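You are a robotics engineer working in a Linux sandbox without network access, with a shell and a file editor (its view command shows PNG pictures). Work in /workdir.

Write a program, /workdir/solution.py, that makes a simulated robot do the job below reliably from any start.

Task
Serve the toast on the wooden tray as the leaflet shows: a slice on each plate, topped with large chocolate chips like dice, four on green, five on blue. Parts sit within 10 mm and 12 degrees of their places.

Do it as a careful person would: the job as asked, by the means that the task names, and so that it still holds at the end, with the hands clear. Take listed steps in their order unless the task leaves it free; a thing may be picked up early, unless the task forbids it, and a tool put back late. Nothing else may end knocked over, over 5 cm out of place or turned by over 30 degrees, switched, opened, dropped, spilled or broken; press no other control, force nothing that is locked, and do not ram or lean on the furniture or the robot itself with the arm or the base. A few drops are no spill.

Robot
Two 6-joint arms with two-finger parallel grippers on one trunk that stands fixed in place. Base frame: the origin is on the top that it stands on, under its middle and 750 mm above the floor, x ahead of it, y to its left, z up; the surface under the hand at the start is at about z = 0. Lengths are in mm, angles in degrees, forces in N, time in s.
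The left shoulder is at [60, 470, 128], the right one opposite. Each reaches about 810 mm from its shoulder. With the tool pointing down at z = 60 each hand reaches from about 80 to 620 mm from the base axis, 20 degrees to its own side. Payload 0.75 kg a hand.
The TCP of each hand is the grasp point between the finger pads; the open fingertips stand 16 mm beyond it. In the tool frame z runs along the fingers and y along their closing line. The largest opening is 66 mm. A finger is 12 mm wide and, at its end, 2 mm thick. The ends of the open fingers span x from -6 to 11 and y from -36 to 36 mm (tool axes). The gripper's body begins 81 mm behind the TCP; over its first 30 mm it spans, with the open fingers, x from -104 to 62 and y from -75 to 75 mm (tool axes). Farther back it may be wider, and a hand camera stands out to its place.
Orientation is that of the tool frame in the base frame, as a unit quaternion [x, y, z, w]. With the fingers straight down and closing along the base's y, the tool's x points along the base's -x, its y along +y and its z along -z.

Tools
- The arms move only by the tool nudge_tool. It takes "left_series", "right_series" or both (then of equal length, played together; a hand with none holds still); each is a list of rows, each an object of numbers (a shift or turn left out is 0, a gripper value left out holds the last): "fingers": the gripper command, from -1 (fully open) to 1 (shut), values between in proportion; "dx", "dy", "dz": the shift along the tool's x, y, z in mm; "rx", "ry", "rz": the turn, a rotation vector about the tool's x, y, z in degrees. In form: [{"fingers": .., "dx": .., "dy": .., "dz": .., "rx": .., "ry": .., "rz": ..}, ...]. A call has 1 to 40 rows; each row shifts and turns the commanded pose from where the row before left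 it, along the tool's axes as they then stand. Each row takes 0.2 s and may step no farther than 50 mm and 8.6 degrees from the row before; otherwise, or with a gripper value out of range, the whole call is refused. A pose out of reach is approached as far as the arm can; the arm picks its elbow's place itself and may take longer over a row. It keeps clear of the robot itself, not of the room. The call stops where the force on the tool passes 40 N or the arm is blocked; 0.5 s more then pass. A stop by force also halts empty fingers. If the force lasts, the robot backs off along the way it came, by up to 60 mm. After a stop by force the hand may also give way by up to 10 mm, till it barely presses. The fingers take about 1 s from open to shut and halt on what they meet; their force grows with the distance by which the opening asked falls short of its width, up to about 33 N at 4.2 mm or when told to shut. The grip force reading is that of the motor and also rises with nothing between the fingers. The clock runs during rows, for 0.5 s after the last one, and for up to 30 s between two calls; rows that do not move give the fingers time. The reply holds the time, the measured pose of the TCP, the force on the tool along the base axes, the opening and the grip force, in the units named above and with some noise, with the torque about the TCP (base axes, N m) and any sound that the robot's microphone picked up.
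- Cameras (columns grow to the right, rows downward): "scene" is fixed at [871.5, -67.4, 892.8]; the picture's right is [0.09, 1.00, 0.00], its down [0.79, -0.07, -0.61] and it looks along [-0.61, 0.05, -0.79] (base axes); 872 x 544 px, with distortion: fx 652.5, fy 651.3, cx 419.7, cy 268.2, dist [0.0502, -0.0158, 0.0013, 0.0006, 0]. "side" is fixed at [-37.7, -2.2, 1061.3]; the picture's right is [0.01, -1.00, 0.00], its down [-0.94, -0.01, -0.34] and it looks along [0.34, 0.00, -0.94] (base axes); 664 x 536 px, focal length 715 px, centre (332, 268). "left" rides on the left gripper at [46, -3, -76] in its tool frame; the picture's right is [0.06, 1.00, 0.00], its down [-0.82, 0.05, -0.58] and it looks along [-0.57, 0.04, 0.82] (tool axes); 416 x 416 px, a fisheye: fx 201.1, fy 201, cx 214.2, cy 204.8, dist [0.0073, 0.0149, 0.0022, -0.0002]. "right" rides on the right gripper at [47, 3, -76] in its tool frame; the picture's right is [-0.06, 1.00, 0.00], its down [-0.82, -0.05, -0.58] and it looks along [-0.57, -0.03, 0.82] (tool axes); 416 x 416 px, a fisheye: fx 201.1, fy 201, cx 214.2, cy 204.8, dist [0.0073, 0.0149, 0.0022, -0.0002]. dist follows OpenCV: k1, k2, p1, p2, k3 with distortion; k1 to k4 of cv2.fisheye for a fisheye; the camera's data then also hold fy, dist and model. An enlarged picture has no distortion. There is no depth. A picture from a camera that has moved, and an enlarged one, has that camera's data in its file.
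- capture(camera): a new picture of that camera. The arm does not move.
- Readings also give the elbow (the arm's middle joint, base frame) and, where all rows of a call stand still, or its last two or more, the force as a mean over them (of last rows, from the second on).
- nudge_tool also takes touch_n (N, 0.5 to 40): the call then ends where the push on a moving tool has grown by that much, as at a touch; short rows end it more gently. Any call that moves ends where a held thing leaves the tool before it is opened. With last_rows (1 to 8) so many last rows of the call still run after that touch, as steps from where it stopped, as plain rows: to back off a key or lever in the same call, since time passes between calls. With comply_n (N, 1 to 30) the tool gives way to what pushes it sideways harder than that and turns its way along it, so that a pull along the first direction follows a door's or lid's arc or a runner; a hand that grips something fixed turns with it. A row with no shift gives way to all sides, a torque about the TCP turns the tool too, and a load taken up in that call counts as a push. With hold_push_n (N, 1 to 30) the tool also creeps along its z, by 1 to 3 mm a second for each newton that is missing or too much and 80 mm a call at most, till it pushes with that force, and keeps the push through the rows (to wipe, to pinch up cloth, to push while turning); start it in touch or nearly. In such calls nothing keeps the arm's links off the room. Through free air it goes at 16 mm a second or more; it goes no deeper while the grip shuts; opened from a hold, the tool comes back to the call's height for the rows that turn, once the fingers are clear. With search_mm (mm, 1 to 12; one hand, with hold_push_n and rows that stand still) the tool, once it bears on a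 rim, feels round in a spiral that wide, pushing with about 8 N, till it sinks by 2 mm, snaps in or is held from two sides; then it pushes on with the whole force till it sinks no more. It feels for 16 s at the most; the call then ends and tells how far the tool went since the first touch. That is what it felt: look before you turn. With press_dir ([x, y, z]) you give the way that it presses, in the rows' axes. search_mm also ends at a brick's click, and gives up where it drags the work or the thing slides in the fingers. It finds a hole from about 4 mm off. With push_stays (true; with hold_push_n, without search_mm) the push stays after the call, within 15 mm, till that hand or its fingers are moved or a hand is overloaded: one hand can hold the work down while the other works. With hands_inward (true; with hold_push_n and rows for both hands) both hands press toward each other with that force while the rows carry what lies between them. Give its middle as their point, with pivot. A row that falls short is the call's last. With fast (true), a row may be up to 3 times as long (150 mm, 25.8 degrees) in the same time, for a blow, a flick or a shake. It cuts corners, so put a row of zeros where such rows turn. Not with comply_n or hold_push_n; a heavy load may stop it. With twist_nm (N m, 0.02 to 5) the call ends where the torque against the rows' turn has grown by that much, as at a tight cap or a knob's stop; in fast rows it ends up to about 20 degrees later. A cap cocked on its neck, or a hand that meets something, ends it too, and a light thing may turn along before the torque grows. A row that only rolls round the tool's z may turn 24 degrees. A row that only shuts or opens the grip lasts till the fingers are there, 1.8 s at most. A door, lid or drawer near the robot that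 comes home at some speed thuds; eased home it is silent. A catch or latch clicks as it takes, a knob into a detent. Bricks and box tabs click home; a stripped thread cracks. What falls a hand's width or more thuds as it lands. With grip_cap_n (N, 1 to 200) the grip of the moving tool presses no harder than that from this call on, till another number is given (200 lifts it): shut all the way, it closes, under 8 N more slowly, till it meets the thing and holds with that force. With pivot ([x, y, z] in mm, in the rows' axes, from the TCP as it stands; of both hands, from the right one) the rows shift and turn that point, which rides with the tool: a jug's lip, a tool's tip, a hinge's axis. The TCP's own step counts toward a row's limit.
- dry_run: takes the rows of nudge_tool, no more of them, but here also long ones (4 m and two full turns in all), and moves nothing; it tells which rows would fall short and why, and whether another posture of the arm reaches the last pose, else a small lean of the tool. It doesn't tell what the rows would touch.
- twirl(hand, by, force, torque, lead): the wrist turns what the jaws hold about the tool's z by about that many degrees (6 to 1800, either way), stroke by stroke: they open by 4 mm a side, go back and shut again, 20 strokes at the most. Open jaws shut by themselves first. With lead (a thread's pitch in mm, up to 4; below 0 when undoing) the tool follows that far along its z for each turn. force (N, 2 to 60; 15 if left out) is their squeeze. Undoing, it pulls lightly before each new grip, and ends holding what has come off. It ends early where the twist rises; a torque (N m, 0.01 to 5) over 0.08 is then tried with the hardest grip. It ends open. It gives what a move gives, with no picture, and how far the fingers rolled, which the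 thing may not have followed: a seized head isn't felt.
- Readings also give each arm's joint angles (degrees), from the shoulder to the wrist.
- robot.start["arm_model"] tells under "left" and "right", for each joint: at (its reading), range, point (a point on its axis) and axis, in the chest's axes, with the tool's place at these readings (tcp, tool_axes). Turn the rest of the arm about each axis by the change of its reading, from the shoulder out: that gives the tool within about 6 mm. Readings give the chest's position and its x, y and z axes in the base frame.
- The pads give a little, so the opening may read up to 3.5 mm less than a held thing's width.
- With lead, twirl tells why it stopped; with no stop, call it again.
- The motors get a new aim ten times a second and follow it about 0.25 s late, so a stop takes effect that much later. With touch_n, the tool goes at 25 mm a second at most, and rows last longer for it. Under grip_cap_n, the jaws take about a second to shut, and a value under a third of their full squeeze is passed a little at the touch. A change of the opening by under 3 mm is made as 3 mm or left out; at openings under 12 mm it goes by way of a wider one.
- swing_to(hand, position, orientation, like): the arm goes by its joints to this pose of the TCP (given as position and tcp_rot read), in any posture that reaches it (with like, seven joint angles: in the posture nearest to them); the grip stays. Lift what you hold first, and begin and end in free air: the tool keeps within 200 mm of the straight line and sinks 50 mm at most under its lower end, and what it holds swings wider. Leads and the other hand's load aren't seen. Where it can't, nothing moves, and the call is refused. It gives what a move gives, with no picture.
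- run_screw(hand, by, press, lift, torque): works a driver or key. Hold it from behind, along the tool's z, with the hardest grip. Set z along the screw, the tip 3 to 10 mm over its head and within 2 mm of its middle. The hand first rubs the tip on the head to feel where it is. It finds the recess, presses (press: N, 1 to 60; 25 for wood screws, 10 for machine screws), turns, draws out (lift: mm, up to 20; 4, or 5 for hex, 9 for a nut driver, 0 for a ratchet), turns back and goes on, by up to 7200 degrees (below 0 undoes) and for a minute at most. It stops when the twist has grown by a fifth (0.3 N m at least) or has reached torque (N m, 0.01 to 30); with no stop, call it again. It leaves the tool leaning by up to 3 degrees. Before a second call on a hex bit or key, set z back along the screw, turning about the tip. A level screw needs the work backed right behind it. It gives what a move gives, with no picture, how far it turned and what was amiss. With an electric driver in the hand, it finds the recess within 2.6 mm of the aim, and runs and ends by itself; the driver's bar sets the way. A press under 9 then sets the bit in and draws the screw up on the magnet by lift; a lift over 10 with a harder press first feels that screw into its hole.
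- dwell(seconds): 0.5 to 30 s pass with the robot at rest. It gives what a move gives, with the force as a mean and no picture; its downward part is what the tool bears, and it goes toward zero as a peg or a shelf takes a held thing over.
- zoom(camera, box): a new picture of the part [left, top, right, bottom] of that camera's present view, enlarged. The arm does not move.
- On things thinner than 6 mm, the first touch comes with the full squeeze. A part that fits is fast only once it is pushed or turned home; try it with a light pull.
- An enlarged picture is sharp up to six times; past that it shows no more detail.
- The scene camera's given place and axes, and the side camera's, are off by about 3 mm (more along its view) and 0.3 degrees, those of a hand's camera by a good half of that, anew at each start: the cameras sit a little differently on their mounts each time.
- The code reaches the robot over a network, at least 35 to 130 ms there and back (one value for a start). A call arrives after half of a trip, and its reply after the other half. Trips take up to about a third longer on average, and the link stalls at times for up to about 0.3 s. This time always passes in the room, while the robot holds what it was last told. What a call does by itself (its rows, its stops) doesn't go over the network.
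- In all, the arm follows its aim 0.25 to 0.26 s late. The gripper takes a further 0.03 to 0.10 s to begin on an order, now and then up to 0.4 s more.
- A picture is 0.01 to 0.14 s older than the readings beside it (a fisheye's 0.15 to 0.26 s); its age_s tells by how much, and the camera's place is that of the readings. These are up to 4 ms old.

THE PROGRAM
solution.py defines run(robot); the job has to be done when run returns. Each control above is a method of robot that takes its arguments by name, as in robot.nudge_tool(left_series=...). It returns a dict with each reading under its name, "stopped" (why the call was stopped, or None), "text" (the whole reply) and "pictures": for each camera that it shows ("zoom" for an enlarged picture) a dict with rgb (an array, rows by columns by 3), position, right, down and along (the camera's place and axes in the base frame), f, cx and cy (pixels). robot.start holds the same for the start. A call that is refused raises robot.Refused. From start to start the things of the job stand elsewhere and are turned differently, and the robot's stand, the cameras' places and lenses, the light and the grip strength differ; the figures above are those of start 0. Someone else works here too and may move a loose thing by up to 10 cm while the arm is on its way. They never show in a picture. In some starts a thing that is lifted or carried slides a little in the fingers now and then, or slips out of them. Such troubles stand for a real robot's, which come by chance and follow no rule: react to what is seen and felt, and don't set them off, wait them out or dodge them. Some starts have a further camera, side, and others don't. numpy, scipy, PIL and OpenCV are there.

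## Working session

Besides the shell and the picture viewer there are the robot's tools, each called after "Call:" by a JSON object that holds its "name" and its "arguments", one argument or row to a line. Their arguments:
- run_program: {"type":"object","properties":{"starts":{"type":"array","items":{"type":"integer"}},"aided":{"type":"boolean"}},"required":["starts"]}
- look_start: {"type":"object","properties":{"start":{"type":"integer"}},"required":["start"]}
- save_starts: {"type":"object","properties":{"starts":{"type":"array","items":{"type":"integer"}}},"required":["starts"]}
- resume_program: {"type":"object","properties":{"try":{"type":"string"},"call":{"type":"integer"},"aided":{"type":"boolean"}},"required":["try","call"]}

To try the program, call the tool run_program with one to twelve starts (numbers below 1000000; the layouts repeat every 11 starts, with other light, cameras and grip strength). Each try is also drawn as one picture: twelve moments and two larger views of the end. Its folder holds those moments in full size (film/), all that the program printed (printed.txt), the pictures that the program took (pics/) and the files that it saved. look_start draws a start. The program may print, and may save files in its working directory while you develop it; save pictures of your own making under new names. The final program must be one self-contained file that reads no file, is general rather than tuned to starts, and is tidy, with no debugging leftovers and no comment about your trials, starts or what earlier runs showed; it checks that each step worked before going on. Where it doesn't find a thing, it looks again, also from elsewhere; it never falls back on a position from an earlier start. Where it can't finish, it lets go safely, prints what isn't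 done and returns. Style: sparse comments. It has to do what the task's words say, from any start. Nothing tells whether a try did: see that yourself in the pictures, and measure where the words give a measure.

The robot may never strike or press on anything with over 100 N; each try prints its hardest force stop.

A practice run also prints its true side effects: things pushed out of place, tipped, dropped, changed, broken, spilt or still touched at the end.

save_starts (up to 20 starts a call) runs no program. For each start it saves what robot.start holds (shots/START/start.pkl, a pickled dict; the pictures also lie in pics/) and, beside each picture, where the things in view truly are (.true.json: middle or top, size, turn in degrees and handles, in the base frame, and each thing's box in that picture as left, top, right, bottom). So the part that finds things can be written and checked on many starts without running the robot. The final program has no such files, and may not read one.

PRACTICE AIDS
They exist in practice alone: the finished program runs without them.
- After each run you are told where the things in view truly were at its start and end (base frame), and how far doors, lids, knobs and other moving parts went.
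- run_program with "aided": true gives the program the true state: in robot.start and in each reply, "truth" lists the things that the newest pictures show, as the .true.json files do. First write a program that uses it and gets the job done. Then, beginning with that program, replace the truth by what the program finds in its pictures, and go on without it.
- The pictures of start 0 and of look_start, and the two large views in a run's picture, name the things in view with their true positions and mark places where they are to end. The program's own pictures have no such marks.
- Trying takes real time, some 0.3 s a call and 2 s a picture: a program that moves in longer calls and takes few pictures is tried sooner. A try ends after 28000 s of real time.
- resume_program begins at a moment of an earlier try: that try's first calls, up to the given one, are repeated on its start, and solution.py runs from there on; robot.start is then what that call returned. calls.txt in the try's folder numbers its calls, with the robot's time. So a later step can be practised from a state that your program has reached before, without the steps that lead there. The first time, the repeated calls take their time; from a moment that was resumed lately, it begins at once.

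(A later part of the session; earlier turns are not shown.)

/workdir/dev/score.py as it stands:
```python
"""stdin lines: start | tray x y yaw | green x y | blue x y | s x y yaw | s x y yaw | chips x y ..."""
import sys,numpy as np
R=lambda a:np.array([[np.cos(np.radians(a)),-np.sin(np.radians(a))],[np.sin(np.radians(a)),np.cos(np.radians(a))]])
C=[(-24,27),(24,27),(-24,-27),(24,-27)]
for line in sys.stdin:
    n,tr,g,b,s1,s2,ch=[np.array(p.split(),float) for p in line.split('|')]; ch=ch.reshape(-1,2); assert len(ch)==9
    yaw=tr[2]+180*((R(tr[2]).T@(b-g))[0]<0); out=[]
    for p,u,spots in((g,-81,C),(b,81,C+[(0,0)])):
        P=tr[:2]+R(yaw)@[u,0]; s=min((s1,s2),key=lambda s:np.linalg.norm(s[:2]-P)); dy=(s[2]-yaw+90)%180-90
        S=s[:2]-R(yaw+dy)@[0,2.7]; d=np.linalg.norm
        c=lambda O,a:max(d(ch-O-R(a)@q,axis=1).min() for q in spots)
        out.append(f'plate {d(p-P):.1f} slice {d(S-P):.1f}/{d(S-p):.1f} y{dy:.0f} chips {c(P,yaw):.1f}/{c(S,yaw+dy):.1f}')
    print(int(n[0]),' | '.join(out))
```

Call:
{"name": "run_program", "arguments": {
  "starts": [70001,70002,70003,70004,70005,70006,70007,70008,70009,70010,70011,70012]
}}

```text
start 70001: the program ran to its end; ended at 734 s after 411 calls; force stops 0; side effects: none; picture: runs/068_start70001/film.png
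truly, at the start (base frame, mm): wooden tray middle [245.0, 0.0, 9.0], turned -90.0 degrees; green plate middle [18.0, 178.0, 10.0], turned -17.0 degrees; toast slice middle [334.0, 283.0, 67.0], turned -94.0 degrees; large chocolate chip middle [378.0, -335.0, 10.0], turned -81.0 degrees; large chocolate chip middle [407.0, -305.0, 10.0], turned -34.0 degrees; large chocolate chip middle [402.0, -265.0, 10.0], turned 13.0 degrees; large chocolate chip middle [367.0, -243.0, 10.0], turned 60.0 degrees; blue plate middle [124.0, -274.0, 10.0], turned 179.0 degrees; toast slice middle [386.0, 280.0, 67.0], turned -94.0 degrees; large chocolate chip middle [329.0, -257.0, 10.0], turned 107.0 degrees; large chocolate chip middle [316.0, -296.0, 10.0], turned 154.0 degrees; large chocolate chip middle [338.0, -330.0, 10.0], turned -159.0 degrees; large chocolate chip middle [377.0, -299.0, 10.0], turned -112.0 degrees; large chocolate chip middle [347.0, -282.0, 10.0], turned -65.0 degrees; wide yellow dish middle [362.0, -290.0, 16.0], turned -81.0 degrees; wooden toast stand middle [360.0, 282.0, 28.0], turned -94.0 degrees
truly, at the end (base frame, mm): wooden tray middle [244.0, -1.0, 9.0], turned -90.0 degrees; green plate middle [243.0, 80.0, 15.0], turned -47.0 degrees; toast slice middle [250.0, 81.0, 23.0], turned -92.0 degrees; large chocolate chip middle [271.0, -106.0, 35.0], turned -31.0 degrees; large chocolate chip middle [244.0, -79.0, 35.0], turned 7.0 degrees; large chocolate chip middle [271.0, -58.0, 35.0], turned 43.0 degrees; large chocolate chip middle [219.0, 106.0, 35.0], turned 26.0 degrees; blue plate middle [242.0, -81.0, 15.0], turned -119.0 degrees; toast slice middle [246.0, -81.0, 23.0], turned -92.0 degrees; large chocolate chip middle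 [274.0, 106.0, 35.0], turned -163.0 degrees; large chocolate chip middle [215.0, -104.0, 35.0], turned -178.0 degrees; large chocolate chip middle [217.0, -55.0, 35.0], turned -115.0 degrees; large chocolate chip middle [218.0, 57.0, 34.0], turned -52.0 degrees; large chocolate chip middle [274.0, 56.0, 35.0], turned -51.0 degrees; wide yellow dish middle [351.0, -294.0, 16.0], turned -82.0 degrees; wooden toast stand middle [358.0, 282.0, 28.0], turned -95.0 degrees
The toast is served.

start 70002: the program ran to its end; ended at 778 s after 410 calls; force stops 0; side effects: none; picture: runs/068_start70002/film.png
truly, at the start (base frame, mm): wooden tray middle [242.0, 9.0, 9.0], turned 90.0 degrees; green plate middle [222.0, 350.0, 10.0], turned -117.0 degrees; toast slice middle [372.0, 300.0, 67.0], turned -85.0 degrees; large chocolate chip middle [403.0, -388.0, 10.0], turned -70.0 degrees; large chocolate chip middle [426.0, -354.0, 10.0], turned -23.0 degrees; large chocolate chip middle [413.0, -315.0, 10.0], turned 24.0 degrees; large chocolate chip middle [375.0, -301.0, 10.0], turned 71.0 degrees; blue plate middle [62.0, -269.0, 10.0], turned 97.0 degrees; toast slice middle [424.0, 304.0, 67.0], turned -85.0 degrees; large chocolate chip middle [340.0, -322.0, 10.0], turned 118.0 degrees; large chocolate chip middle [334.0, -362.0, 10.0], turned 165.0 degrees; large chocolate chip middle [362.0, -392.0, 10.0], turned -148.0 degrees; large chocolate chip middle [395.0, -353.0, 10.0], turned -101.0 degrees; large chocolate chip middle [363.0, -343.0, 10.0], turned -54.0 degrees; wide yellow dish middle [379.0, -348.0, 16.0], turned -70.0 degrees; wooden toast stand middle [398.0, 302.0, 28.0], turned -85.0 degrees
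truly, at the end (base frame, mm): wooden tray middle [242.0, 9.0, 9.0], turned 90.0 degrees; green plate middle [236.0, 91.0, 15.0], turned 165.0 degrees; toast slice middle [247.0, -72.0, 23.0], turned -90.0 degrees; large chocolate chip middle [268.0, 116.0, 36.0], turned -81.0 degrees; large chocolate chip middle [214.0, 115.0, 35.0], turned 81.0 degrees; large chocolate chip middle [212.0, 66.0, 34.0], turned 98.0 degrees; large chocolate chip middle [245.0, -72.0, 35.0], turned 115.0 degrees; blue plate middle [241.0, -72.0, 15.0], turned -114.0 degrees; toast slice middle [244.0, 92.0, 23.0], turned -91.0 degrees; large chocolate chip middle [269.0, -48.0, 35.0], turned 147.0 degrees; large chocolate chip middle [217.0, -48.0, 35.0], turned -136.0 degrees; large chocolate chip middle [218.0, -95.0, 35.0], turned -103.0 degrees; large chocolate chip middle [268.0, 66.0, 35.0], turned -9.0 degrees; large chocolate chip middle [271.0, -97.0, 35.0], turned -8.0 degrees; wide yellow dish middle [380.0, -347.0, 16.0], turned -70.0 degrees; wooden toast stand middle [396.0, 302.0, 28.0], turned -86.0 degrees
The toast is served.

start 70003: the program ran to its end; ended at 764 s after 393 calls; force stops 0; side effects: none; picture: runs/068_start70003/film.png
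truly, at the start (base frame, mm): wooden tray middle [266.0, -14.0, 9.0], turned 21.0 degrees; green plate middle [173.0, 266.0, 10.0], turned -68.0 degrees; toast slice middle [408.0, 273.0, 67.0], turned -107.0 degrees; large chocolate chip middle [487.0, -388.0, 10.0], turned -119.0 degrees; large chocolate chip middle [527.0, -382.0, 10.0], turned -72.0 degrees; large chocolate chip middle [548.0, -347.0, 10.0], turned -25.0 degrees; large chocolate chip middle [534.0, -309.0, 10.0], turned 22.0 degrees; blue plate middle [243.0, -429.0, 10.0], turned -146.0 degrees; toast slice middle [458.0, 258.0, 67.0], turned -107.0 degrees; large chocolate chip middle [495.0, -296.0, 10.0], turned 69.0 degrees; large chocolate chip middle [461.0, -319.0, 10.0], turned 116.0 degrees; large chocolate chip middle [457.0, -360.0, 10.0], turned 163.0 degrees; large chocolate chip middle [507.0, -358.0, 10.0], turned -150.0 degrees; large chocolate chip middle [494.0, -327.0, 10.0], turned -103.0 degrees; wooden toast stand middle [433.0, 266.0, 28.0], turned -107.0 degrees; wide yellow dish middle [501.0, -343.0, 16.0], turned -119.0 degrees
truly, at the end (base frame, mm): wooden tray middle [266.0, -14.0, 9.0], turned 21.0 degrees; green plate middle [343.0, 14.0, 15.0], turned -77.0 degrees; toast slice middle [348.0, 15.0, 23.0], turned 23.0 degrees; large chocolate chip middle [202.0, -9.0, 35.0], turned -60.0 degrees; large chocolate chip middle [221.0, -59.0, 34.0], turned -10.0 degrees; large chocolate chip middle [189.0, -43.0, 35.0], turned 35.0 degrees; large chocolate chip middle [311.0, 32.0, 35.0], turned 81.0 degrees; blue plate middle [191.0, -42.0, 15.0], turned 86.0 degrees; toast slice middle [189.0, -44.0, 23.0], turned -160.0 degrees; large chocolate chip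 middle [357.0, 51.0, 36.0], turned 124.0 degrees; large chocolate chip middle [375.0, 0.0, 35.0], turned -168.0 degrees; large chocolate chip middle [158.0, -26.0, 35.0], turned -137.0 degrees; large chocolate chip middle [177.0, -77.0, 35.0], turned -89.0 degrees; large chocolate chip middle [333.0, -21.0, 34.0], turned -57.0 degrees; wooden toast stand middle [432.0, 266.0, 28.0], turned -107.0 degrees; wide yellow dish middle [498.0, -342.0, 16.0], turned -119.0 degrees
The toast is served.

start 70004: the program ran to its end; ended at 799 s after 436 calls; force stops 0; side effects: none; picture: runs/068_start70004/film.png
truly, at the start (base frame, mm): wooden tray middle [255.0, 17.0, 9.0], turned 22.0 degrees; green plate middle [122.0, 290.0, 10.0], turned 72.0 degrees; toast slice middle [349.0, 329.0, 67.0], turned -109.0 degrees; large chocolate chip middle [478.0, -306.0, 10.0], turned -107.0 degrees; large chocolate chip middle [516.0, -292.0, 10.0], turned -60.0 degrees; large chocolate chip middle [529.0, -254.0, 10.0], turned -13.0 degrees; large chocolate chip middle [507.0, -219.0, 10.0], turned 34.0 degrees; blue plate middle [201.0, -276.0, 10.0], turned 52.0 degrees; toast slice middle [398.0, 312.0, 67.0], turned -109.0 degrees; large chocolate chip middle [466.0, -215.0, 10.0], turned 81.0 degrees; large chocolate chip middle [438.0, -244.0, 10.0], turned 128.0 degrees; large chocolate chip middle [443.0, -285.0, 10.0], turned 175.0 degrees; large chocolate chip middle [492.0, -273.0, 10.0], turned -138.0 degrees; large chocolate chip middle [472.0, -246.0, 10.0], turned -91.0 degrees; wooden toast stand middle [373.0, 320.0, 28.0], turned -109.0 degrees; wide yellow dish middle [482.0, -259.0, 16.0], turned -107.0 degrees
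truly, at the end (base frame, mm): wooden tray middle [256.0, 16.0, 9.0], turned 22.0 degrees; green plate middle [331.0, 44.0, 15.0], turned 64.0 degrees; toast slice middle [178.0, -18.0, 23.0], turned -160.0 degrees; large chocolate chip middle [192.0, 18.0, 35.0], turned -46.0 degrees; large chocolate chip middle [179.0, -17.0, 35.0], turned -29.0 degrees; large chocolate chip middle [165.0, -49.0, 35.0], turned 48.0 degrees; large chocolate chip middle [210.0, -33.0, 34.0], turned 78.0 degrees; blue plate middle [181.0, -16.0, 15.0], turned 64.0 degrees; toast slice middle [335.0, 44.0, 23.0], turned 24.0 degrees; large chocolate chip middle [345.0, 80.0, 36.0], turned 141.0 degrees; large chocolate chip middle [364.0, 29.0, 35.0], turned -170.0 degrees; large chocolate chip middle [147.0, 2.0, 36.0], turned -127.0 degrees; large chocolate chip middle [299.0, 61.0, 35.0], turned -93.0 degrees; large chocolate chip middle [320.0, 11.0, 34.0], turned -60.0 degrees; wooden toast stand middle [373.0, 320.0, 28.0], turned -109.0 degrees; wide yellow dish middle [485.0, -259.0, 16.0], turned -106.0 degrees
chip 1 on blue: the chip is not where it was; looking again
The toast is served.

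start 70005: the program ran to its end; ended at 730 s after 415 calls; force stops 0; side effects: none; picture: runs/068_start70005/film.png
truly, at the start (base frame, mm): wooden tray middle [281.0, 12.0, 9.0], turned 83.0 degrees; green plate middle [158.0, 305.0, 10.0], turned 86.0 degrees; toast slice middle [351.0, 328.0, 67.0], turned -94.0 degrees; large chocolate chip middle [567.0, -281.0, 10.0], turned -52.0 degrees; large chocolate chip middle [578.0, -242.0, 10.0], turned -5.0 degrees; large chocolate chip middle [553.0, -209.0, 10.0], turned 42.0 degrees; large chocolate chip middle [512.0, -208.0, 10.0], turned 89.0 degrees; blue plate middle [148.0, -307.0, 10.0], turned -19.0 degrees; toast slice middle [403.0, 325.0, 67.0], turned -94.0 degrees; large chocolate chip middle [486.0, -239.0, 10.0], turned 136.0 degrees; large chocolate chip middle [494.0, -279.0, 10.0], turned -177.0 degrees; large chocolate chip middle [530.0, -298.0, 10.0], turned -130.0 degrees; large chocolate chip middle [548.0, -251.0, 10.0], turned -83.0 degrees; large chocolate chip middle [514.0, -251.0, 10.0], turned -36.0 degrees; wide yellow dish middle [531.0, -251.0, 16.0], turned -52.0 degrees; leaflet middle [569.0, 142.0, 133.0], turned -92.0 degrees
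truly, at the end (base frame, mm): wooden tray middle [281.0, 12.0, 9.0], turned 83.0 degrees; green plate middle [289.0, 91.0, 15.0], turned -89.0 degrees; toast slice middle [280.0, -69.0, 23.0], turned -97.0 degrees; large chocolate chip middle [243.0, -91.0, 35.0], turned -18.0 degrees; large chocolate chip middle [313.0, 65.0, 34.0], turned 41.0 degrees; large chocolate chip middle [264.0, 122.0, 35.0], turned 102.0 degrees; large chocolate chip middle [259.0, 74.0, 35.0], turned 120.0 degrees; blue plate middle [273.0, -69.0, 15.0], turned -37.0 degrees; toast slice middle [288.0, 90.0, 23.0], turned -100.0 degrees; large chocolate chip middle [276.0, -70.0, 35.0], turned 169.0 degrees; large chocolate chip middle [298.0, -95.0, 35.0], turned -149.0 degrees; large chocolate chip middle [248.0, -44.0, 35.0], turned -83.0 degrees; large chocolate chip middle [318.0, 113.0, 34.0], turned -70.0 degrees; large chocolate chip middle [304.0, -49.0, 35.0], turned -13.0 degrees; wooden toast stand middle [377.0, 326.0, 28.0], turned -94.0 degrees; wide yellow dish middle [528.0, -252.0, 16.0], turned -51.0 degrees
The toast is served.

start 70006: the program ran to its end; ended at 768 s after 415 calls; force stops 0; side effects: none; picture: runs/068_start70006/film.png
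truly, at the start (base frame, mm): wooden tray middle [287.0, 28.0, 9.0], turned 177.0 degrees; green plate middle [172.0, 271.0, 10.0], turned -28.0 degrees; toast slice middle [374.0, 240.0, 67.0], turned -90.0 degrees; large chocolate chip middle [486.0, -421.0, 10.0], turned -115.0 degrees; large chocolate chip middle [526.0, -413.0, 10.0], turned -68.0 degrees; large chocolate chip middle [544.0, -376.0, 10.0], turned -21.0 degrees; large chocolate chip middle [527.0, -339.0, 10.0], turned 26.0 degrees; blue plate middle [150.0, -197.0, 10.0], turned 11.0 degrees; toast slice middle [426.0, 239.0, 67.0], turned -90.0 degrees; large chocolate chip middle [487.0, -329.0, 10.0], turned 73.0 degrees; large chocolate chip middle [455.0, -354.0, 10.0], turned 120.0 degrees; large chocolate chip middle [454.0, -395.0, 10.0], turned 167.0 degrees; large chocolate chip middle [504.0, -390.0, 10.0], turned -146.0 degrees; large chocolate chip middle [489.0, -360.0, 10.0], turned -99.0 degrees; wide yellow dish middle [497.0, -375.0, 16.0], turned -115.0 degrees; wooden toast stand middle [400.0, 239.0, 28.0], turned -90.0 degrees
truly, at the end (base frame, mm): wooden tray middle [287.0, 28.0, 9.0], turned 177.0 degrees; green plate middle [203.0, 30.0, 15.0], turned 149.0 degrees; toast slice middle [204.0, 38.0, 23.0], turned 177.0 degrees; large chocolate chip middle [391.0, -4.0, 34.0], turned -40.0 degrees; large chocolate chip middle [226.0, 6.0, 34.0], turned -8.0 degrees; large chocolate chip middle [367.0, 24.0, 35.0], turned 23.0 degrees; large chocolate chip middle [346.0, 53.0, 36.0], turned 72.0 degrees; blue plate middle [368.0, 19.0, 15.0], turned -9.0 degrees; toast slice middle [366.0, 28.0, 23.0], turned 0.0 degrees; large chocolate chip middle [181.0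, 61.0, 35.0], turned 119.0 degrees; large chocolate chip middle [392.0, 51.0, 35.0], turned -149.0 degrees; large chocolate chip middle [340.0, -2.0, 35.0], turned -134.0 degrees; large chocolate chip middle [177.0, 7.0, 35.0], turned -72.0 degrees; large chocolate chip middle [230.0, 59.0, 35.0], turned -8.0 degrees; wide yellow dish middle [500.0, -372.0, 16.0], turned -115.0 degrees; wooden toast stand middle [400.0, 239.0, 28.0], turned -90.0 degrees
The toast is served.

start 70007: the program ran to its end; ended at 811 s after 463 calls; force stops 0; side effects: none; picture: runs/068_start70007/film.png
truly, at the start (base frame, mm): wooden tray middle [260.0, -45.0, 9.0], turned 4.0 degrees; green plate middle [208.0, 301.0, 10.0], turned -27.0 degrees; toast slice middle [404.0, 253.0, 67.0], turned -122.0 degrees; large chocolate chip middle [477.0, -319.0, 10.0], turned -102.0 degrees; large chocolate chip middle [514.0, -302.0, 10.0], turned -55.0 degrees; large chocolate chip middle [524.0, -262.0, 10.0], turned -8.0 degrees; large chocolate chip middle [499.0, -229.0, 10.0], turned 39.0 degrees; blue plate middle [278.0, -294.0, 10.0], turned -94.0 degrees; toast slice middle [448.0, 225.0, 67.0], turned -122.0 degrees; large chocolate chip middle [459.0, -229.0, 10.0], turned 86.0 degrees; large chocolate chip middle [432.0, -260.0, 10.0], turned 133.0 degrees; large chocolate chip middle [441.0, -300.0, 10.0], turned 180.0 degrees; large chocolate chip middle [488.0, -284.0, 10.0], turned -133.0 degrees; large chocolate chip middle [467.0, -258.0, 10.0], turned -86.0 degrees; wooden toast stand middle [426.0, 239.0, 28.0], turned -122.0 degrees; leaflet middle [631.0, 56.0, 133.0], turned -89.0 degrees
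truly, at the end (base frame, mm): wooden tray middle [261.0, -46.0, 9.0], turned 4.0 degrees; green plate middle [182.0, -54.0, 15.0], turned -11.0 degrees; toast slice middle [180.0, -47.0, 23.0], turned -175.0 degrees; large chocolate chip middle [364.0, -12.0, 35.0], turned -86.0 degrees; large chocolate chip middle [205.0, -76.0, 34.0], turned -8.0 degrees; large chocolate chip middle [368.0, -65.0, 35.0], turned 22.0 degrees; large chocolate chip middle [322.0, -69.0, 35.0], turned 66.0 degrees; blue plate middle [343.0, -44.0, 15.0], turned -67.0 degrees; toast slice middle [342.0, -36.0, 23.0], turned -173.0 degrees; large chocolate chip middle [155.0, -26.0, 35.0], turned 131.0 degrees; large chocolate chip middle [343.0, -38.0, 35.0], turned 163.0 degrees; large chocolate chip middle [316.0, -16.0, 35.0], turned -155.0 degrees; large chocolate chip middle [159.0, -80.0, 35.0], turned -71.0 degrees; large chocolate chip middle [200.0, -22.0, 35.0], turned -40.0 degrees; wooden toast stand middle [426.0, 239.0, 28.0], turned -122.0 degrees; wide yellow dish middle [474.0, -274.0, 16.0], turned -102.0 degrees
chip 1 on blue: the chip is not where it was; looking again
The toast is served.

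start 70008: the program ran to its end; ended at 723 s after 399 calls; force stops 0; side effects: none; picture: runs/068_start70008/film.png
truly, at the start (base frame, mm): wooden tray middle [273.0, -42.0, 9.0], turned -170.0 degrees; green plate middle [206.0, 325.0, 10.0], turned -108.0 degrees; toast slice middle [399.0, 173.0, 67.0], turned -104.0 degrees; large chocolate chip middle [471.0, -366.0, 10.0], turned -84.0 degrees; large chocolate chip middle [501.0, -338.0, 10.0], turned -37.0 degrees; large chocolate chip middle [498.0, -297.0, 10.0], turned 10.0 degrees; large chocolate chip middle [464.0, -274.0, 10.0], turned 57.0 degrees; blue plate middle [242.0, -360.0, 10.0], turned -67.0 degrees; toast slice middle [450.0, 161.0, 67.0], turned -104.0 degrees; large chocolate chip middle [425.0, -286.0, 10.0], turned 104.0 degrees; large chocolate chip middle [410.0, -324.0, 10.0], turned 151.0 degrees; large chocolate chip middle [431.0, -360.0, 10.0], turned -162.0 degrees; large chocolate chip middle [471.0, -330.0, 10.0], turned -115.0 degrees; large chocolate chip middle [442.0, -312.0, 10.0], turned -68.0 degrees; wide yellow dish middle [457.0, -321.0, 16.0], turned -84.0 degrees; wooden toast stand middle [424.0, 167.0, 28.0], turned -104.0 degrees
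truly, at the end (base frame, mm): wooden tray middle [273.0, -42.0, 9.0], turned -170.0 degrees; green plate middle [195.0, -59.0, 15.0], turned -95.0 degrees; toast slice middle [194.0, -52.0, 23.0], turned -171.0 degrees; large chocolate chip middle [374.0, 3.0, 35.0], turned -25.0 degrees; large chocolate chip middle [325.0, -4.0, 35.0], turned 11.0 degrees; large chocolate chip middle [165.0, -34.0, 35.0], turned 67.0 degrees; large chocolate chip middle [214.0, -27.0, 35.0], turned 103.0 degrees; blue plate middle [354.0, -30.0, 15.0], turned -66.0 degrees; toast slice middle [354.0, -22.0, 23.0], turned -170.0 degrees; large chocolate chip middle [175.0, -86.0, 35.0], turned 148.0 degrees; large chocolate chip middle [382.0, -49.0, 35.0], turned 165.0 degrees; large chocolate chip middle [335.0, -59.0, 34.0], turned -117.0 degrees; large chocolate chip middle [351.0, -28.0, 35.0], turned -69.0 degrees; large chocolate chip middle [223.0, -78.0, 35.0], turned -21.0 degrees; wide yellow dish middle [458.0, -319.0, 16.0], turned -84.0 degrees; wooden toast stand middle [424.0, 167.0, 28.0], turned -104.0 degrees
The toast is served.

start 70009: the program ran to its end; ended at 791 s after 435 calls; force stops 0; side effects: none; picture: runs/068_start70009/film.png
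truly, at the start (base frame, mm): wooden tray middle [269.0, 9.0, 9.0], turned -15.0 degrees; green plate middle [179.0, 287.0, 10.0], turned -48.0 degrees; toast slice middle [413.0, 270.0, 67.0], turned -106.0 degrees; large chocolate chip middle [448.0, -435.0, 10.0], turned -90.0 degrees; large chocolate chip middle [481.0, -411.0, 10.0], turned -43.0 degrees; large chocolate chip middle [482.0, -370.0, 10.0], turned 4.0 degrees; large chocolate chip middle [451.0, -344.0, 10.0], turned 51.0 degrees; blue plate middle [166.0, -261.0, 10.0], turned 12.0 degrees; toast slice middle [463.0, 256.0, 67.0], turned -106.0 degrees; large chocolate chip middle [411.0, -351.0, 10.0], turned 98.0 degrees; large chocolate chip middle [392.0, -387.0, 10.0], turned 145.0 degrees; large chocolate chip middle [408.0, -424.0, 10.0], turned -168.0 degrees; large chocolate chip middle [452.0, -400.0, 10.0], turned -121.0 degrees; large chocolate chip middle [425.0, -379.0, 10.0], turned -74.0 degrees; wide yellow dish middle [439.0, -389.0, 16.0], turned -90.0 degrees; leaflet middle [616.0, -14.0, 133.0], turned -89.0 degrees
truly, at the end (base frame, mm): wooden tray middle [269.0, 9.0, 9.0], turned -15.0 degrees; green plate middle [190.0, 28.0, 15.0], turned -50.0 degrees; toast slice middle [193.0, 36.0, 23.0], turned 166.0 degrees; large chocolate chip middle [378.0, 9.0, 35.0], turned 3.0 degrees; large chocolate chip middle [332.0, 19.0, 35.0], turned -14.0 degrees; large chocolate chip middle [174.0, 64.0, 35.0], turned 80.0 degrees; large chocolate chip middle [222.0, 53.0, 35.0], turned 80.0 degrees; blue plate middle [346.0, -15.0, 15.0], turned -24.0 degrees; toast slice middle [349.0, -6.0, 23.0], turned -14.0 degrees; large chocolate chip middle [162.0, 12.0, 35.0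], turned 165.0 degrees; large chocolate chip middle [364.0, -43.0, 34.0], turned -170.0 degrees; large chocolate chip middle [315.0, -30.0, 34.0], turned -108.0 degrees; large chocolate chip middle [349.0, -12.0, 35.0], turned -63.0 degrees; large chocolate chip middle [207.0, -1.0, 34.0], turned -14.0 degrees; wide yellow dish middle [424.0, -397.0, 16.0], turned -90.0 degrees; wooden toast stand middle [438.0, 263.0, 28.0], turned -106.0 degrees
The toast is served.

start 70010: the program ran to its end; ended at 872 s after 473 calls; force stops 0; side effects: none; picture: runs/068_start70010/film.png
truly, at the start (base frame, mm): wooden tray middle [274.0, -12.0, 9.0], turned 1.0 degrees; green plate middle [163.0, 277.0, 10.0], turned 115.0 degrees; toast slice middle [431.0, 204.0, 67.0], turned -94.0 degrees; large chocolate chip middle [498.0, -424.0, 10.0], turned -79.0 degrees; large chocolate chip middle [526.0, -394.0, 10.0], turned -32.0 degrees; large chocolate chip middle [519.0, -353.0, 10.0], turned 15.0 degrees; large chocolate chip middle [484.0, -333.0, 10.0], turned 62.0 degrees; blue plate middle [263.0, -298.0, 10.0], turned -131.0 degrees; toast slice middle [483.0, 200.0, 67.0], turned -94.0 degrees; large chocolate chip middle [446.0, -348.0, 10.0], turned 109.0 degrees; large chocolate chip middle [434.0, -387.0, 10.0], turned 156.0 degrees; large chocolate chip middle [457.0, -421.0, 10.0], turned -157.0 degrees; large chocolate chip middle [495.0, -388.0, 10.0], turned -110.0 degrees; large chocolate chip middle [465.0, -372.0, 10.0], turned -63.0 degrees; wooden toast stand middle [457.0, 202.0, 28.0], turned -94.0 degrees; wide yellow dish middle [481.0, -380.0, 16.0], turned -79.0 degrees
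truly, at the end (base frame, mm): wooden tray middle [275.0, -11.0, 9.0], turned 1.0 degrees; green plate middle [195.0, -17.0, 15.0], turned 136.0 degrees; toast slice middle [195.0, -9.0, 23.0], turned -178.0 degrees; large chocolate chip middle [333.0, -33.0, 34.0], turned -31.0 degrees; large chocolate chip middle [329.0, 20.0, 36.0], turned 44.0 degrees; large chocolate chip middle [357.0, -6.0, 35.0], turned 61.0 degrees; large chocolate chip middle [218.0, -39.0, 35.0], turned 122.0 degrees; blue plate middle [355.0, -10.0, 15.0], turned -113.0 degrees; toast slice middle [354.0, 0.0, 23.0], turned -174.0 degrees; large chocolate chip middle [171.0, -40.0, 35.0], turned 169.0 degrees; large chocolate chip middle [170.0, 15.0, 35.0], turned -130.0 degrees; large chocolate chip middle [380.0, -30.0, 34.0], turned -126.0 degrees; large chocolate chip middle [379.0, 23.0, 36.0], turned -36.0 degrees; large chocolate chip middle [218.0, 14.0, 35.0], turned -3.0 degrees; wide yellow dish middle [481.0, -380.0, 16.0], turned -79.0 degrees; wooden toast stand middle [456.0, 202.0, 28.0], turned -94.0 degrees
The toast is served.

start 70011: the program ran to its end; ended at 807 s after 436 calls; force stops 0; side effects: none; picture: runs/068_start70011/film.png
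truly, at the start (base frame, mm): wooden tray middle [286.0, 20.0, 9.0], turned 174.0 degrees; green plate middle [214.0, 306.0, 10.0], turned 174.0 degrees; toast slice middle [377.0, 262.0, 67.0], turned -84.0 degrees; large chocolate chip middle [458.0, -332.0, 10.0], turned -89.0 degrees; large chocolate chip middle [490.0, -307.0, 10.0], turned -42.0 degrees; large chocolate chip middle [491.0, -266.0, 10.0], turned 5.0 degrees; large chocolate chip middle [459.0, -240.0, 10.0], turned 52.0 degrees; blue plate middle [147.0, -254.0, 10.0], turned 90.0 degrees; toast slice middle [428.0, 268.0, 67.0], turned -84.0 degrees; large chocolate chip middle [419.0, -249.0, 10.0], turned 99.0 degrees; large chocolate chip middle [401.0, -286.0, 10.0], turned 146.0 degrees; large chocolate chip middle [418.0, -323.0, 10.0], turned -167.0 degrees; large chocolate chip middle [461.0, -296.0, 10.0], turned -120.0 degrees; large chocolate chip middle [434.0, -276.0, 10.0], turned -73.0 degrees; wide yellow dish middle [448.0, -286.0, 16.0], turned -89.0 degrees; wooden toast stand middle [403.0, 265.0, 28.0], turned -84.0 degrees
truly, at the end (base frame, mm): wooden tray middle [286.0, 20.0, 9.0], turned 174.0 degrees; green plate middle [206.0, 27.0, 15.0], turned 168.0 degrees; toast slice middle [369.0, 19.0, 23.0], turned 0.0 degrees; large chocolate chip middle [343.0, -14.0, 34.0], turned -28.0 degrees; large chocolate chip middle [346.0, 42.0, 35.0], turned 3.0 degrees; large chocolate chip middle [370.0, 16.0, 35.0], turned 37.0 degrees; large chocolate chip middle [228.0, 1.0, 35.0], turned 96.0 degrees; blue plate middle [369.0, 11.0, 15.0], turned 68.0 degrees; toast slice middle [207.0, 34.0, 23.0], turned 175.0 degrees; large chocolate chip middle [179.0, 6.0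, 35.0], turned 145.0 degrees; large chocolate chip middle [184.0, 61.0, 35.0], turned -167.0 degrees; large chocolate chip middle [389.0, -14.0, 34.0], turned -107.0 degrees; large chocolate chip middle [394.0, 40.0, 35.0], turned -45.0 degrees; large chocolate chip middle [233.0, 54.0, 35.0], turned -13.0 degrees; wooden toast stand middle [402.0, 265.0, 28.0], turned -84.0 degrees; wide yellow dish middle [447.0, -287.0, 16.0], turned -89.0 degrees
The toast is served.

start 70012: the program ran to its end; ended at 810 s after 466 calls; force stops 0; side effects: none; picture: runs/068_start70012/film.png
truly, at the start (base frame, mm): wooden tray middle [245.0, 0.0, 9.0], turned -90.0 degrees; green plate middle [18.0, 178.0, 10.0], turned -17.0 degrees; toast slice middle [334.0, 283.0, 67.0], turned -94.0 degrees; large chocolate chip middle [378.0, -335.0, 10.0], turned -81.0 degrees; large chocolate chip middle [407.0, -305.0, 10.0], turned -34.0 degrees; large chocolate chip middle [402.0, -265.0, 10.0], turned 13.0 degrees; large chocolate chip middle [367.0, -243.0, 10.0], turned 60.0 degrees; blue plate middle [124.0, -274.0, 10.0], turned 179.0 degrees; toast slice middle [386.0, 280.0, 67.0], turned -94.0 degrees; large chocolate chip middle [329.0, -257.0, 10.0], turned 107.0 degrees; large chocolate chip middle [316.0, -296.0, 10.0], turned 154.0 degrees; large chocolate chip middle [338.0, -330.0, 10.0], turned -159.0 degrees; large chocolate chip middle [377.0, -299.0, 10.0], turned -112.0 degrees; large chocolate chip middle [347.0, -282.0, 10.0], turned -65.0 degrees; leaflet middle [572.0, 28.0, 133.0], turned -90.0 degrees; wide yellow dish middle [362.0, -290.0, 16.0], turned -81.0 degrees
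truly, at the end (base frame, mm): wooden tray middle [239.0, 2.0, 9.0], turned -90.0 degrees; green plate middle [238.0, 81.0, 15.0], turned -49.0 degrees; toast slice middle [243.0, 80.0, 23.0], turned -90.0 degrees; large chocolate chip middle [241.0, -76.0, 35.0], turned -38.0 degrees; large chocolate chip middle [268.0, -102.0, 35.0], turned -4.0 degrees; large chocolate chip middle [214.0, -53.0, 35.0], turned 59.0 degrees; large chocolate chip middle [214.0, -100.0, 35.0], turned 90.0 degrees; blue plate middle [239.0, -77.0, 15.0], turned -120.0 degrees; toast slice middle [245.0, -76.0, 23.0], turned -92.0 degrees; large chocolate chip middle [267.0, 106.0, 35.0], turned -164.0 degrees; large chocolate chip middle [213.0, 107.0, 35.0], turned -101.0 degrees; large chocolate chip middle [211.0, 58.0, 35.0], turned -114.0 degrees; large chocolate chip middle [271.0, -53.0, 35.0], turned -83.0 degrees; large chocolate chip middle [268.0, 56.0, 35.0], turned 10.0 degrees; wooden toast stand middle [360.0, 282.0, 28.0], turned -94.0 degrees; wide yellow dish middle [364.0, -287.0, 16.0], turned -81.0 degrees
green plate on the tray: the green plate has moved; looking again
The toast is served.
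```

```bash
cd /workdir && python3 dev/score.py <<'E'
70001|244 -1 -90|243 80|242 -81|250 81 -92|246 -81 -92|271 -106 244 -79 271 -58 219 106 274 106 215 -104 217 -55 218 57 274 56
70002|242 9 90|236 91|241 -72|247 -72 -90|244 92 -91|268 116 214 115 212 66 245 -72 269 -48 217 -48 218 -95 268 66 271 -97
70003|266 -14 21|343 14|191 -42|348 15 23|189 -44 -160|202 -9 221 -59 189 -43 311 32 357 51 375 0 158 -26 177 -77 333 -21
70004|256 16 22|331 44|181 -16|178 -18 -160|335 44 24|192 18 179 -17 165 -49 210 -33 345 80 364 29 147 2 299 61 320 11
70005|281 12 83|289 91|273 -69|280 -69 -97|288 90 -100|243 -91 313 65 264 122 259 74 276 -70 298 -95 248 -44 318 113 304 -49
70006|287 28 177|203 30|368 19|204 38 177|366 28 0|391 -4 226 6 367 24 346 53 181 61 392 51 340 -2 177 7 230 59
70007|261 -46 4|182 -54|343 -44|180 -47 -175|342 -36 -173|364 -12 205 -76 368 -65 322 -69 155 -26 343 -38 316 -16 159 -80 200 -22
70008|273 -42 -170|195 -59|354 -30|194 -52 -171|354 -22 -170|374 3 325 -4 165 -34 214 -27 175 -86 382 -49 335 -59 351 -28 223 -78
70009|269 9 -15|190 28|346 -15|193 36 166|349 -6 -14|378 9 332 19 174 64 222 53 162 12 364 -43 315 -30 349 -12 207 -1
70010|275 -11 1|195 -17|355 -10|195 -9 -178|354 0 -174|333 -33 329 20 357 -6 218 -39 171 -40 170 15 380 -30 379 23 218 14
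70011|286 20 174|206 27|369 11|369 19 0|207 34 175|343 -14 346 42 370 16 228 1 179 6 184 61 389 -14 394 40 233 54
70012|239 2 -90|238 81|239 -77|243 80 -90|245 -76 -92|241 -76 268 -102 214 -53 214 -100 267 106 213 107 211 58 271 -53 268 56
E
cmp solution.py sol_068.py && echo same
python3 - <<'E'
import glob,cv2,numpy as np
from PIL import Image
T=[]
for s in range(70001,70013):
    d=f'/workdir/runs/068_start{s}/'
    fs=sorted(f for f in glob.glob(d+'pics/*.png') if f.endswith(('right.png','left.png')))
    for f in (fs[-5],fs[-1]):
        im=np.array(Image.open(f).convert('RGB'))[20:220,110:310].copy(); cv2.putText(im,str(s),(4,14),0,.5,(255,0,0),2); T.append(im)
    T.append(np.array(Image.open(sorted(glob.glob(d+'film/11_*'))[0]).convert('RGB').resize((240,200))))
Image.fromarray(np.vstack([np.hstack(T[i:i+9]) for i in range(0,len(T),9)])).save('/tmp/ends068.png')
E
```

```text
70001 plate 1.0 slice 3.5/4.4 y-2 chips 3.6/2.2 | plate 2.2 slice 1.3/1.3 y-2 chips 3.0/2.0
70002 plate 6.1 slice 2.2/5.4 y-1 chips 3.0/3.1 | plate 1.0 slice 2.3/3.3 y0 chips 3.2/2.3
70003 plate 1.7 slice 5.9/5.3 y2 chips 4.7/5.0 | plate 1.2 slice 2.8/3.0 y-1 chips 1.6/3.0
70004 plate 2.3 slice 2.8/3.8 y2 chips 1.8/3.8 | plate 1.7 slice 4.0/4.0 y-2 chips 4.2/2.5
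70005 plate 2.3 slice 5.9/3.7 y-3 chips 3.9/6.0 | plate 2.0 slice 6.2/4.3 y0 chips 5.1/6.0
70006 plate 3.8 slice 3.8/5.4 y0 chips 3.8/3.0 | plate 4.8 slice 2.4/6.6 y3 chips 2.5/4.1
70007 plate 3.0 slice 2.0/4.7 y1 chips 2.5/2.2 | plate 3.8 slice 1.8/5.4 y3 chips 2.6/3.3
70008 plate 3.4 slice 1.8/4.4 y-1 chips 2.5/2.8 | plate 2.4 slice 3.7/5.4 y0 chips 2.3/4.8
70009 plate 2.1 slice 3.8/5.9 y1 chips 3.3/3.2 | plate 3.3 slice 3.5/6.8 y1 chips 2.8/4.4
70010 plate 4.7 slice 1.3/5.3 y1 chips 1.1/2.3 | plate 1.1 slice 7.1/7.3 y5 chips 6.2/5.2
70011 plate 1.6 slice 3.1/4.4 y1 chips 3.2/2.1 | plate 2.5 slice 5.4/5.3 y6 chips 5.6/5.2
70012 plate 2.2 slice 3.3/2.5 y0 chips 3.6/3.0 | plate 2.0 slice 4.5/3.5 y-2 chips 5.4/3.0
same
```

View /tmp/ends068.png

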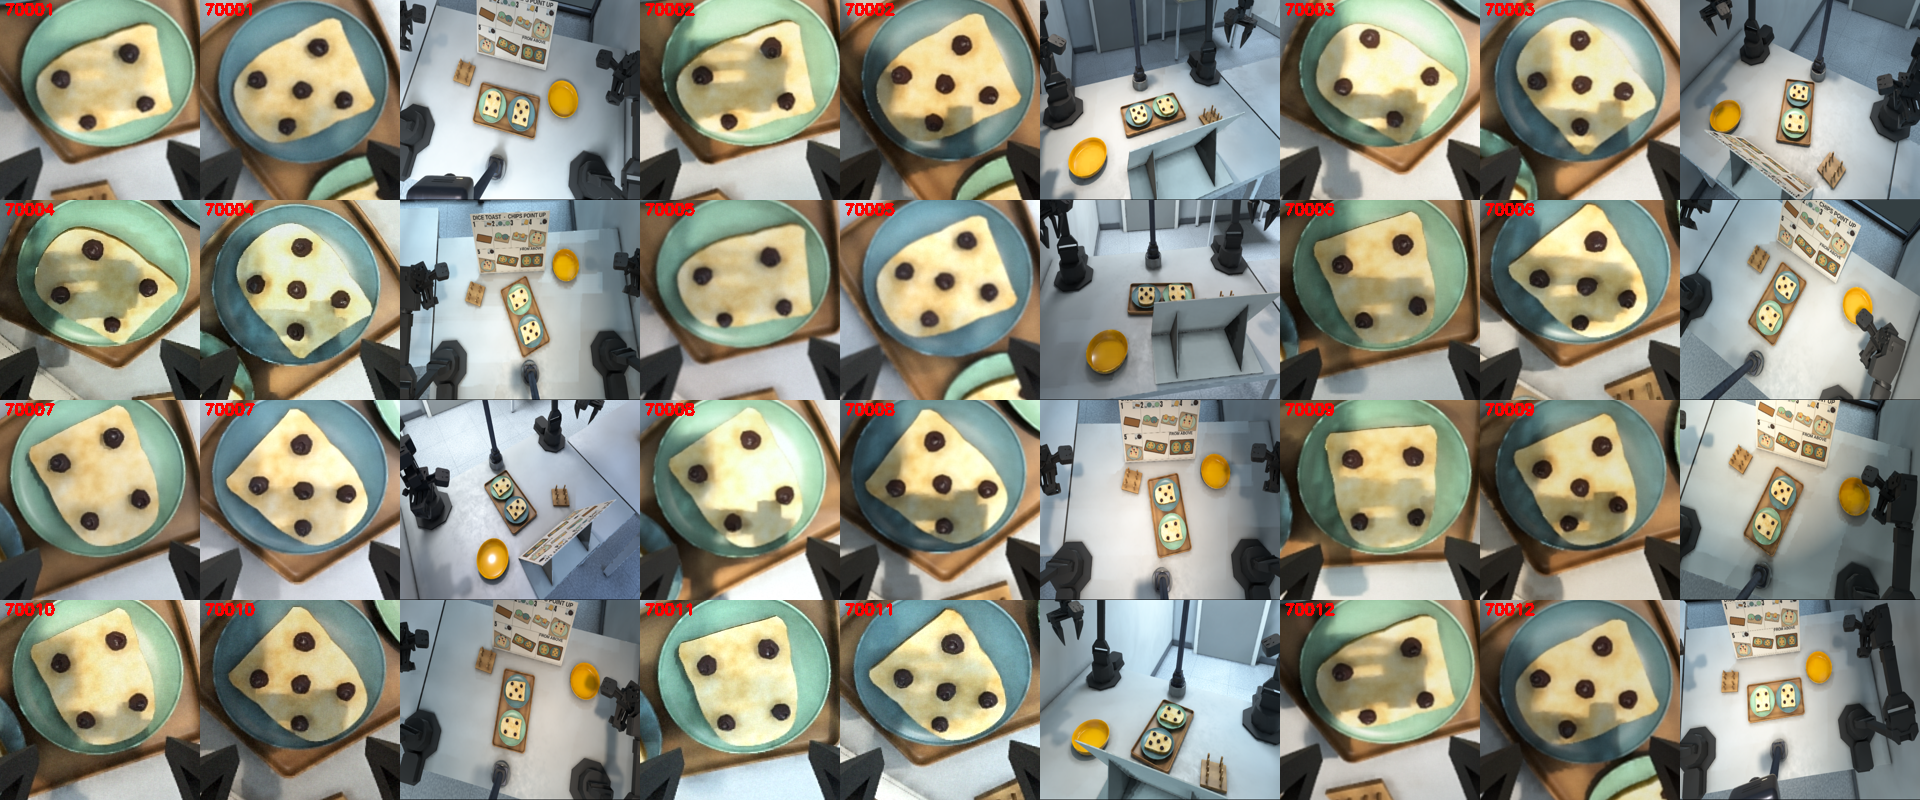

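```bash
cd /workdir && cmp solution.py sol_068.py && echo identical && python -m py_compile solution.py && echo compiles && wc -l solution.py && grep -nE "open\(|pickle|imwrite|imread|\.save\(|truth|np\.load" solution.py; grep -nE "^(import|from) " solution.py; grep -n "#" solution.py | head -60
```

```text
identical
compiles
2093 solution.py
5:import collections
6:import contextlib
7:import functools
8:import itertools
9:import math
10:import time
12:import cv2
13:import numpy as np
14:from scipy.spatial.transform import Rotation
21:# Geometry
183:# The things
195:# Strips across the leaflet: how far up, from where and to where.
200:# The leaflet's plan: plates along the tray, chips about a slice's middle.
279:    # Glare or a slice may hide the middle.
363:# Pictures
533:# Support is the share of the visible outline that edges bear out, glare counting neither way;
534:# count is its length in points.
661:# The arms
919:# What is where
1078:        # The hand's own camera sees it edge on, so the others decide.
1120:        # Unlike a shadow, chocolate lacks green.
1152:# Ways through the room
1264:# Grips: tool poses in the frame of what is gripped
1273:# A last step of 2 mm is made as 3 mm. That holds toast lightly, and the motor adds no squeeze.
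1367:# The job
1369:# For the left hand; the right one mirrors them.
1373:# Where the hand stands to look at a thing, in its own axes.
1378:# A way to pick or place: how easy it is, tool poses in free air before and after, and its terms.
1380:# Miss and limit are shares of the tolerance.
1412:            # Till the leaflet is found, there is no telling what it hides from behind.
1610:    # Plates
1716:    # Slices
1776:        # The fingers go in whole millimetres from where they stand, so they start from shut.
1796:            # One that has swung may have to be laid askew, and pushed straight afterwards.
1836:    # Chips
1988:    # The whole
2086:    except Exception as trouble:  # Whatever it is, the hands have to let go safely.
```

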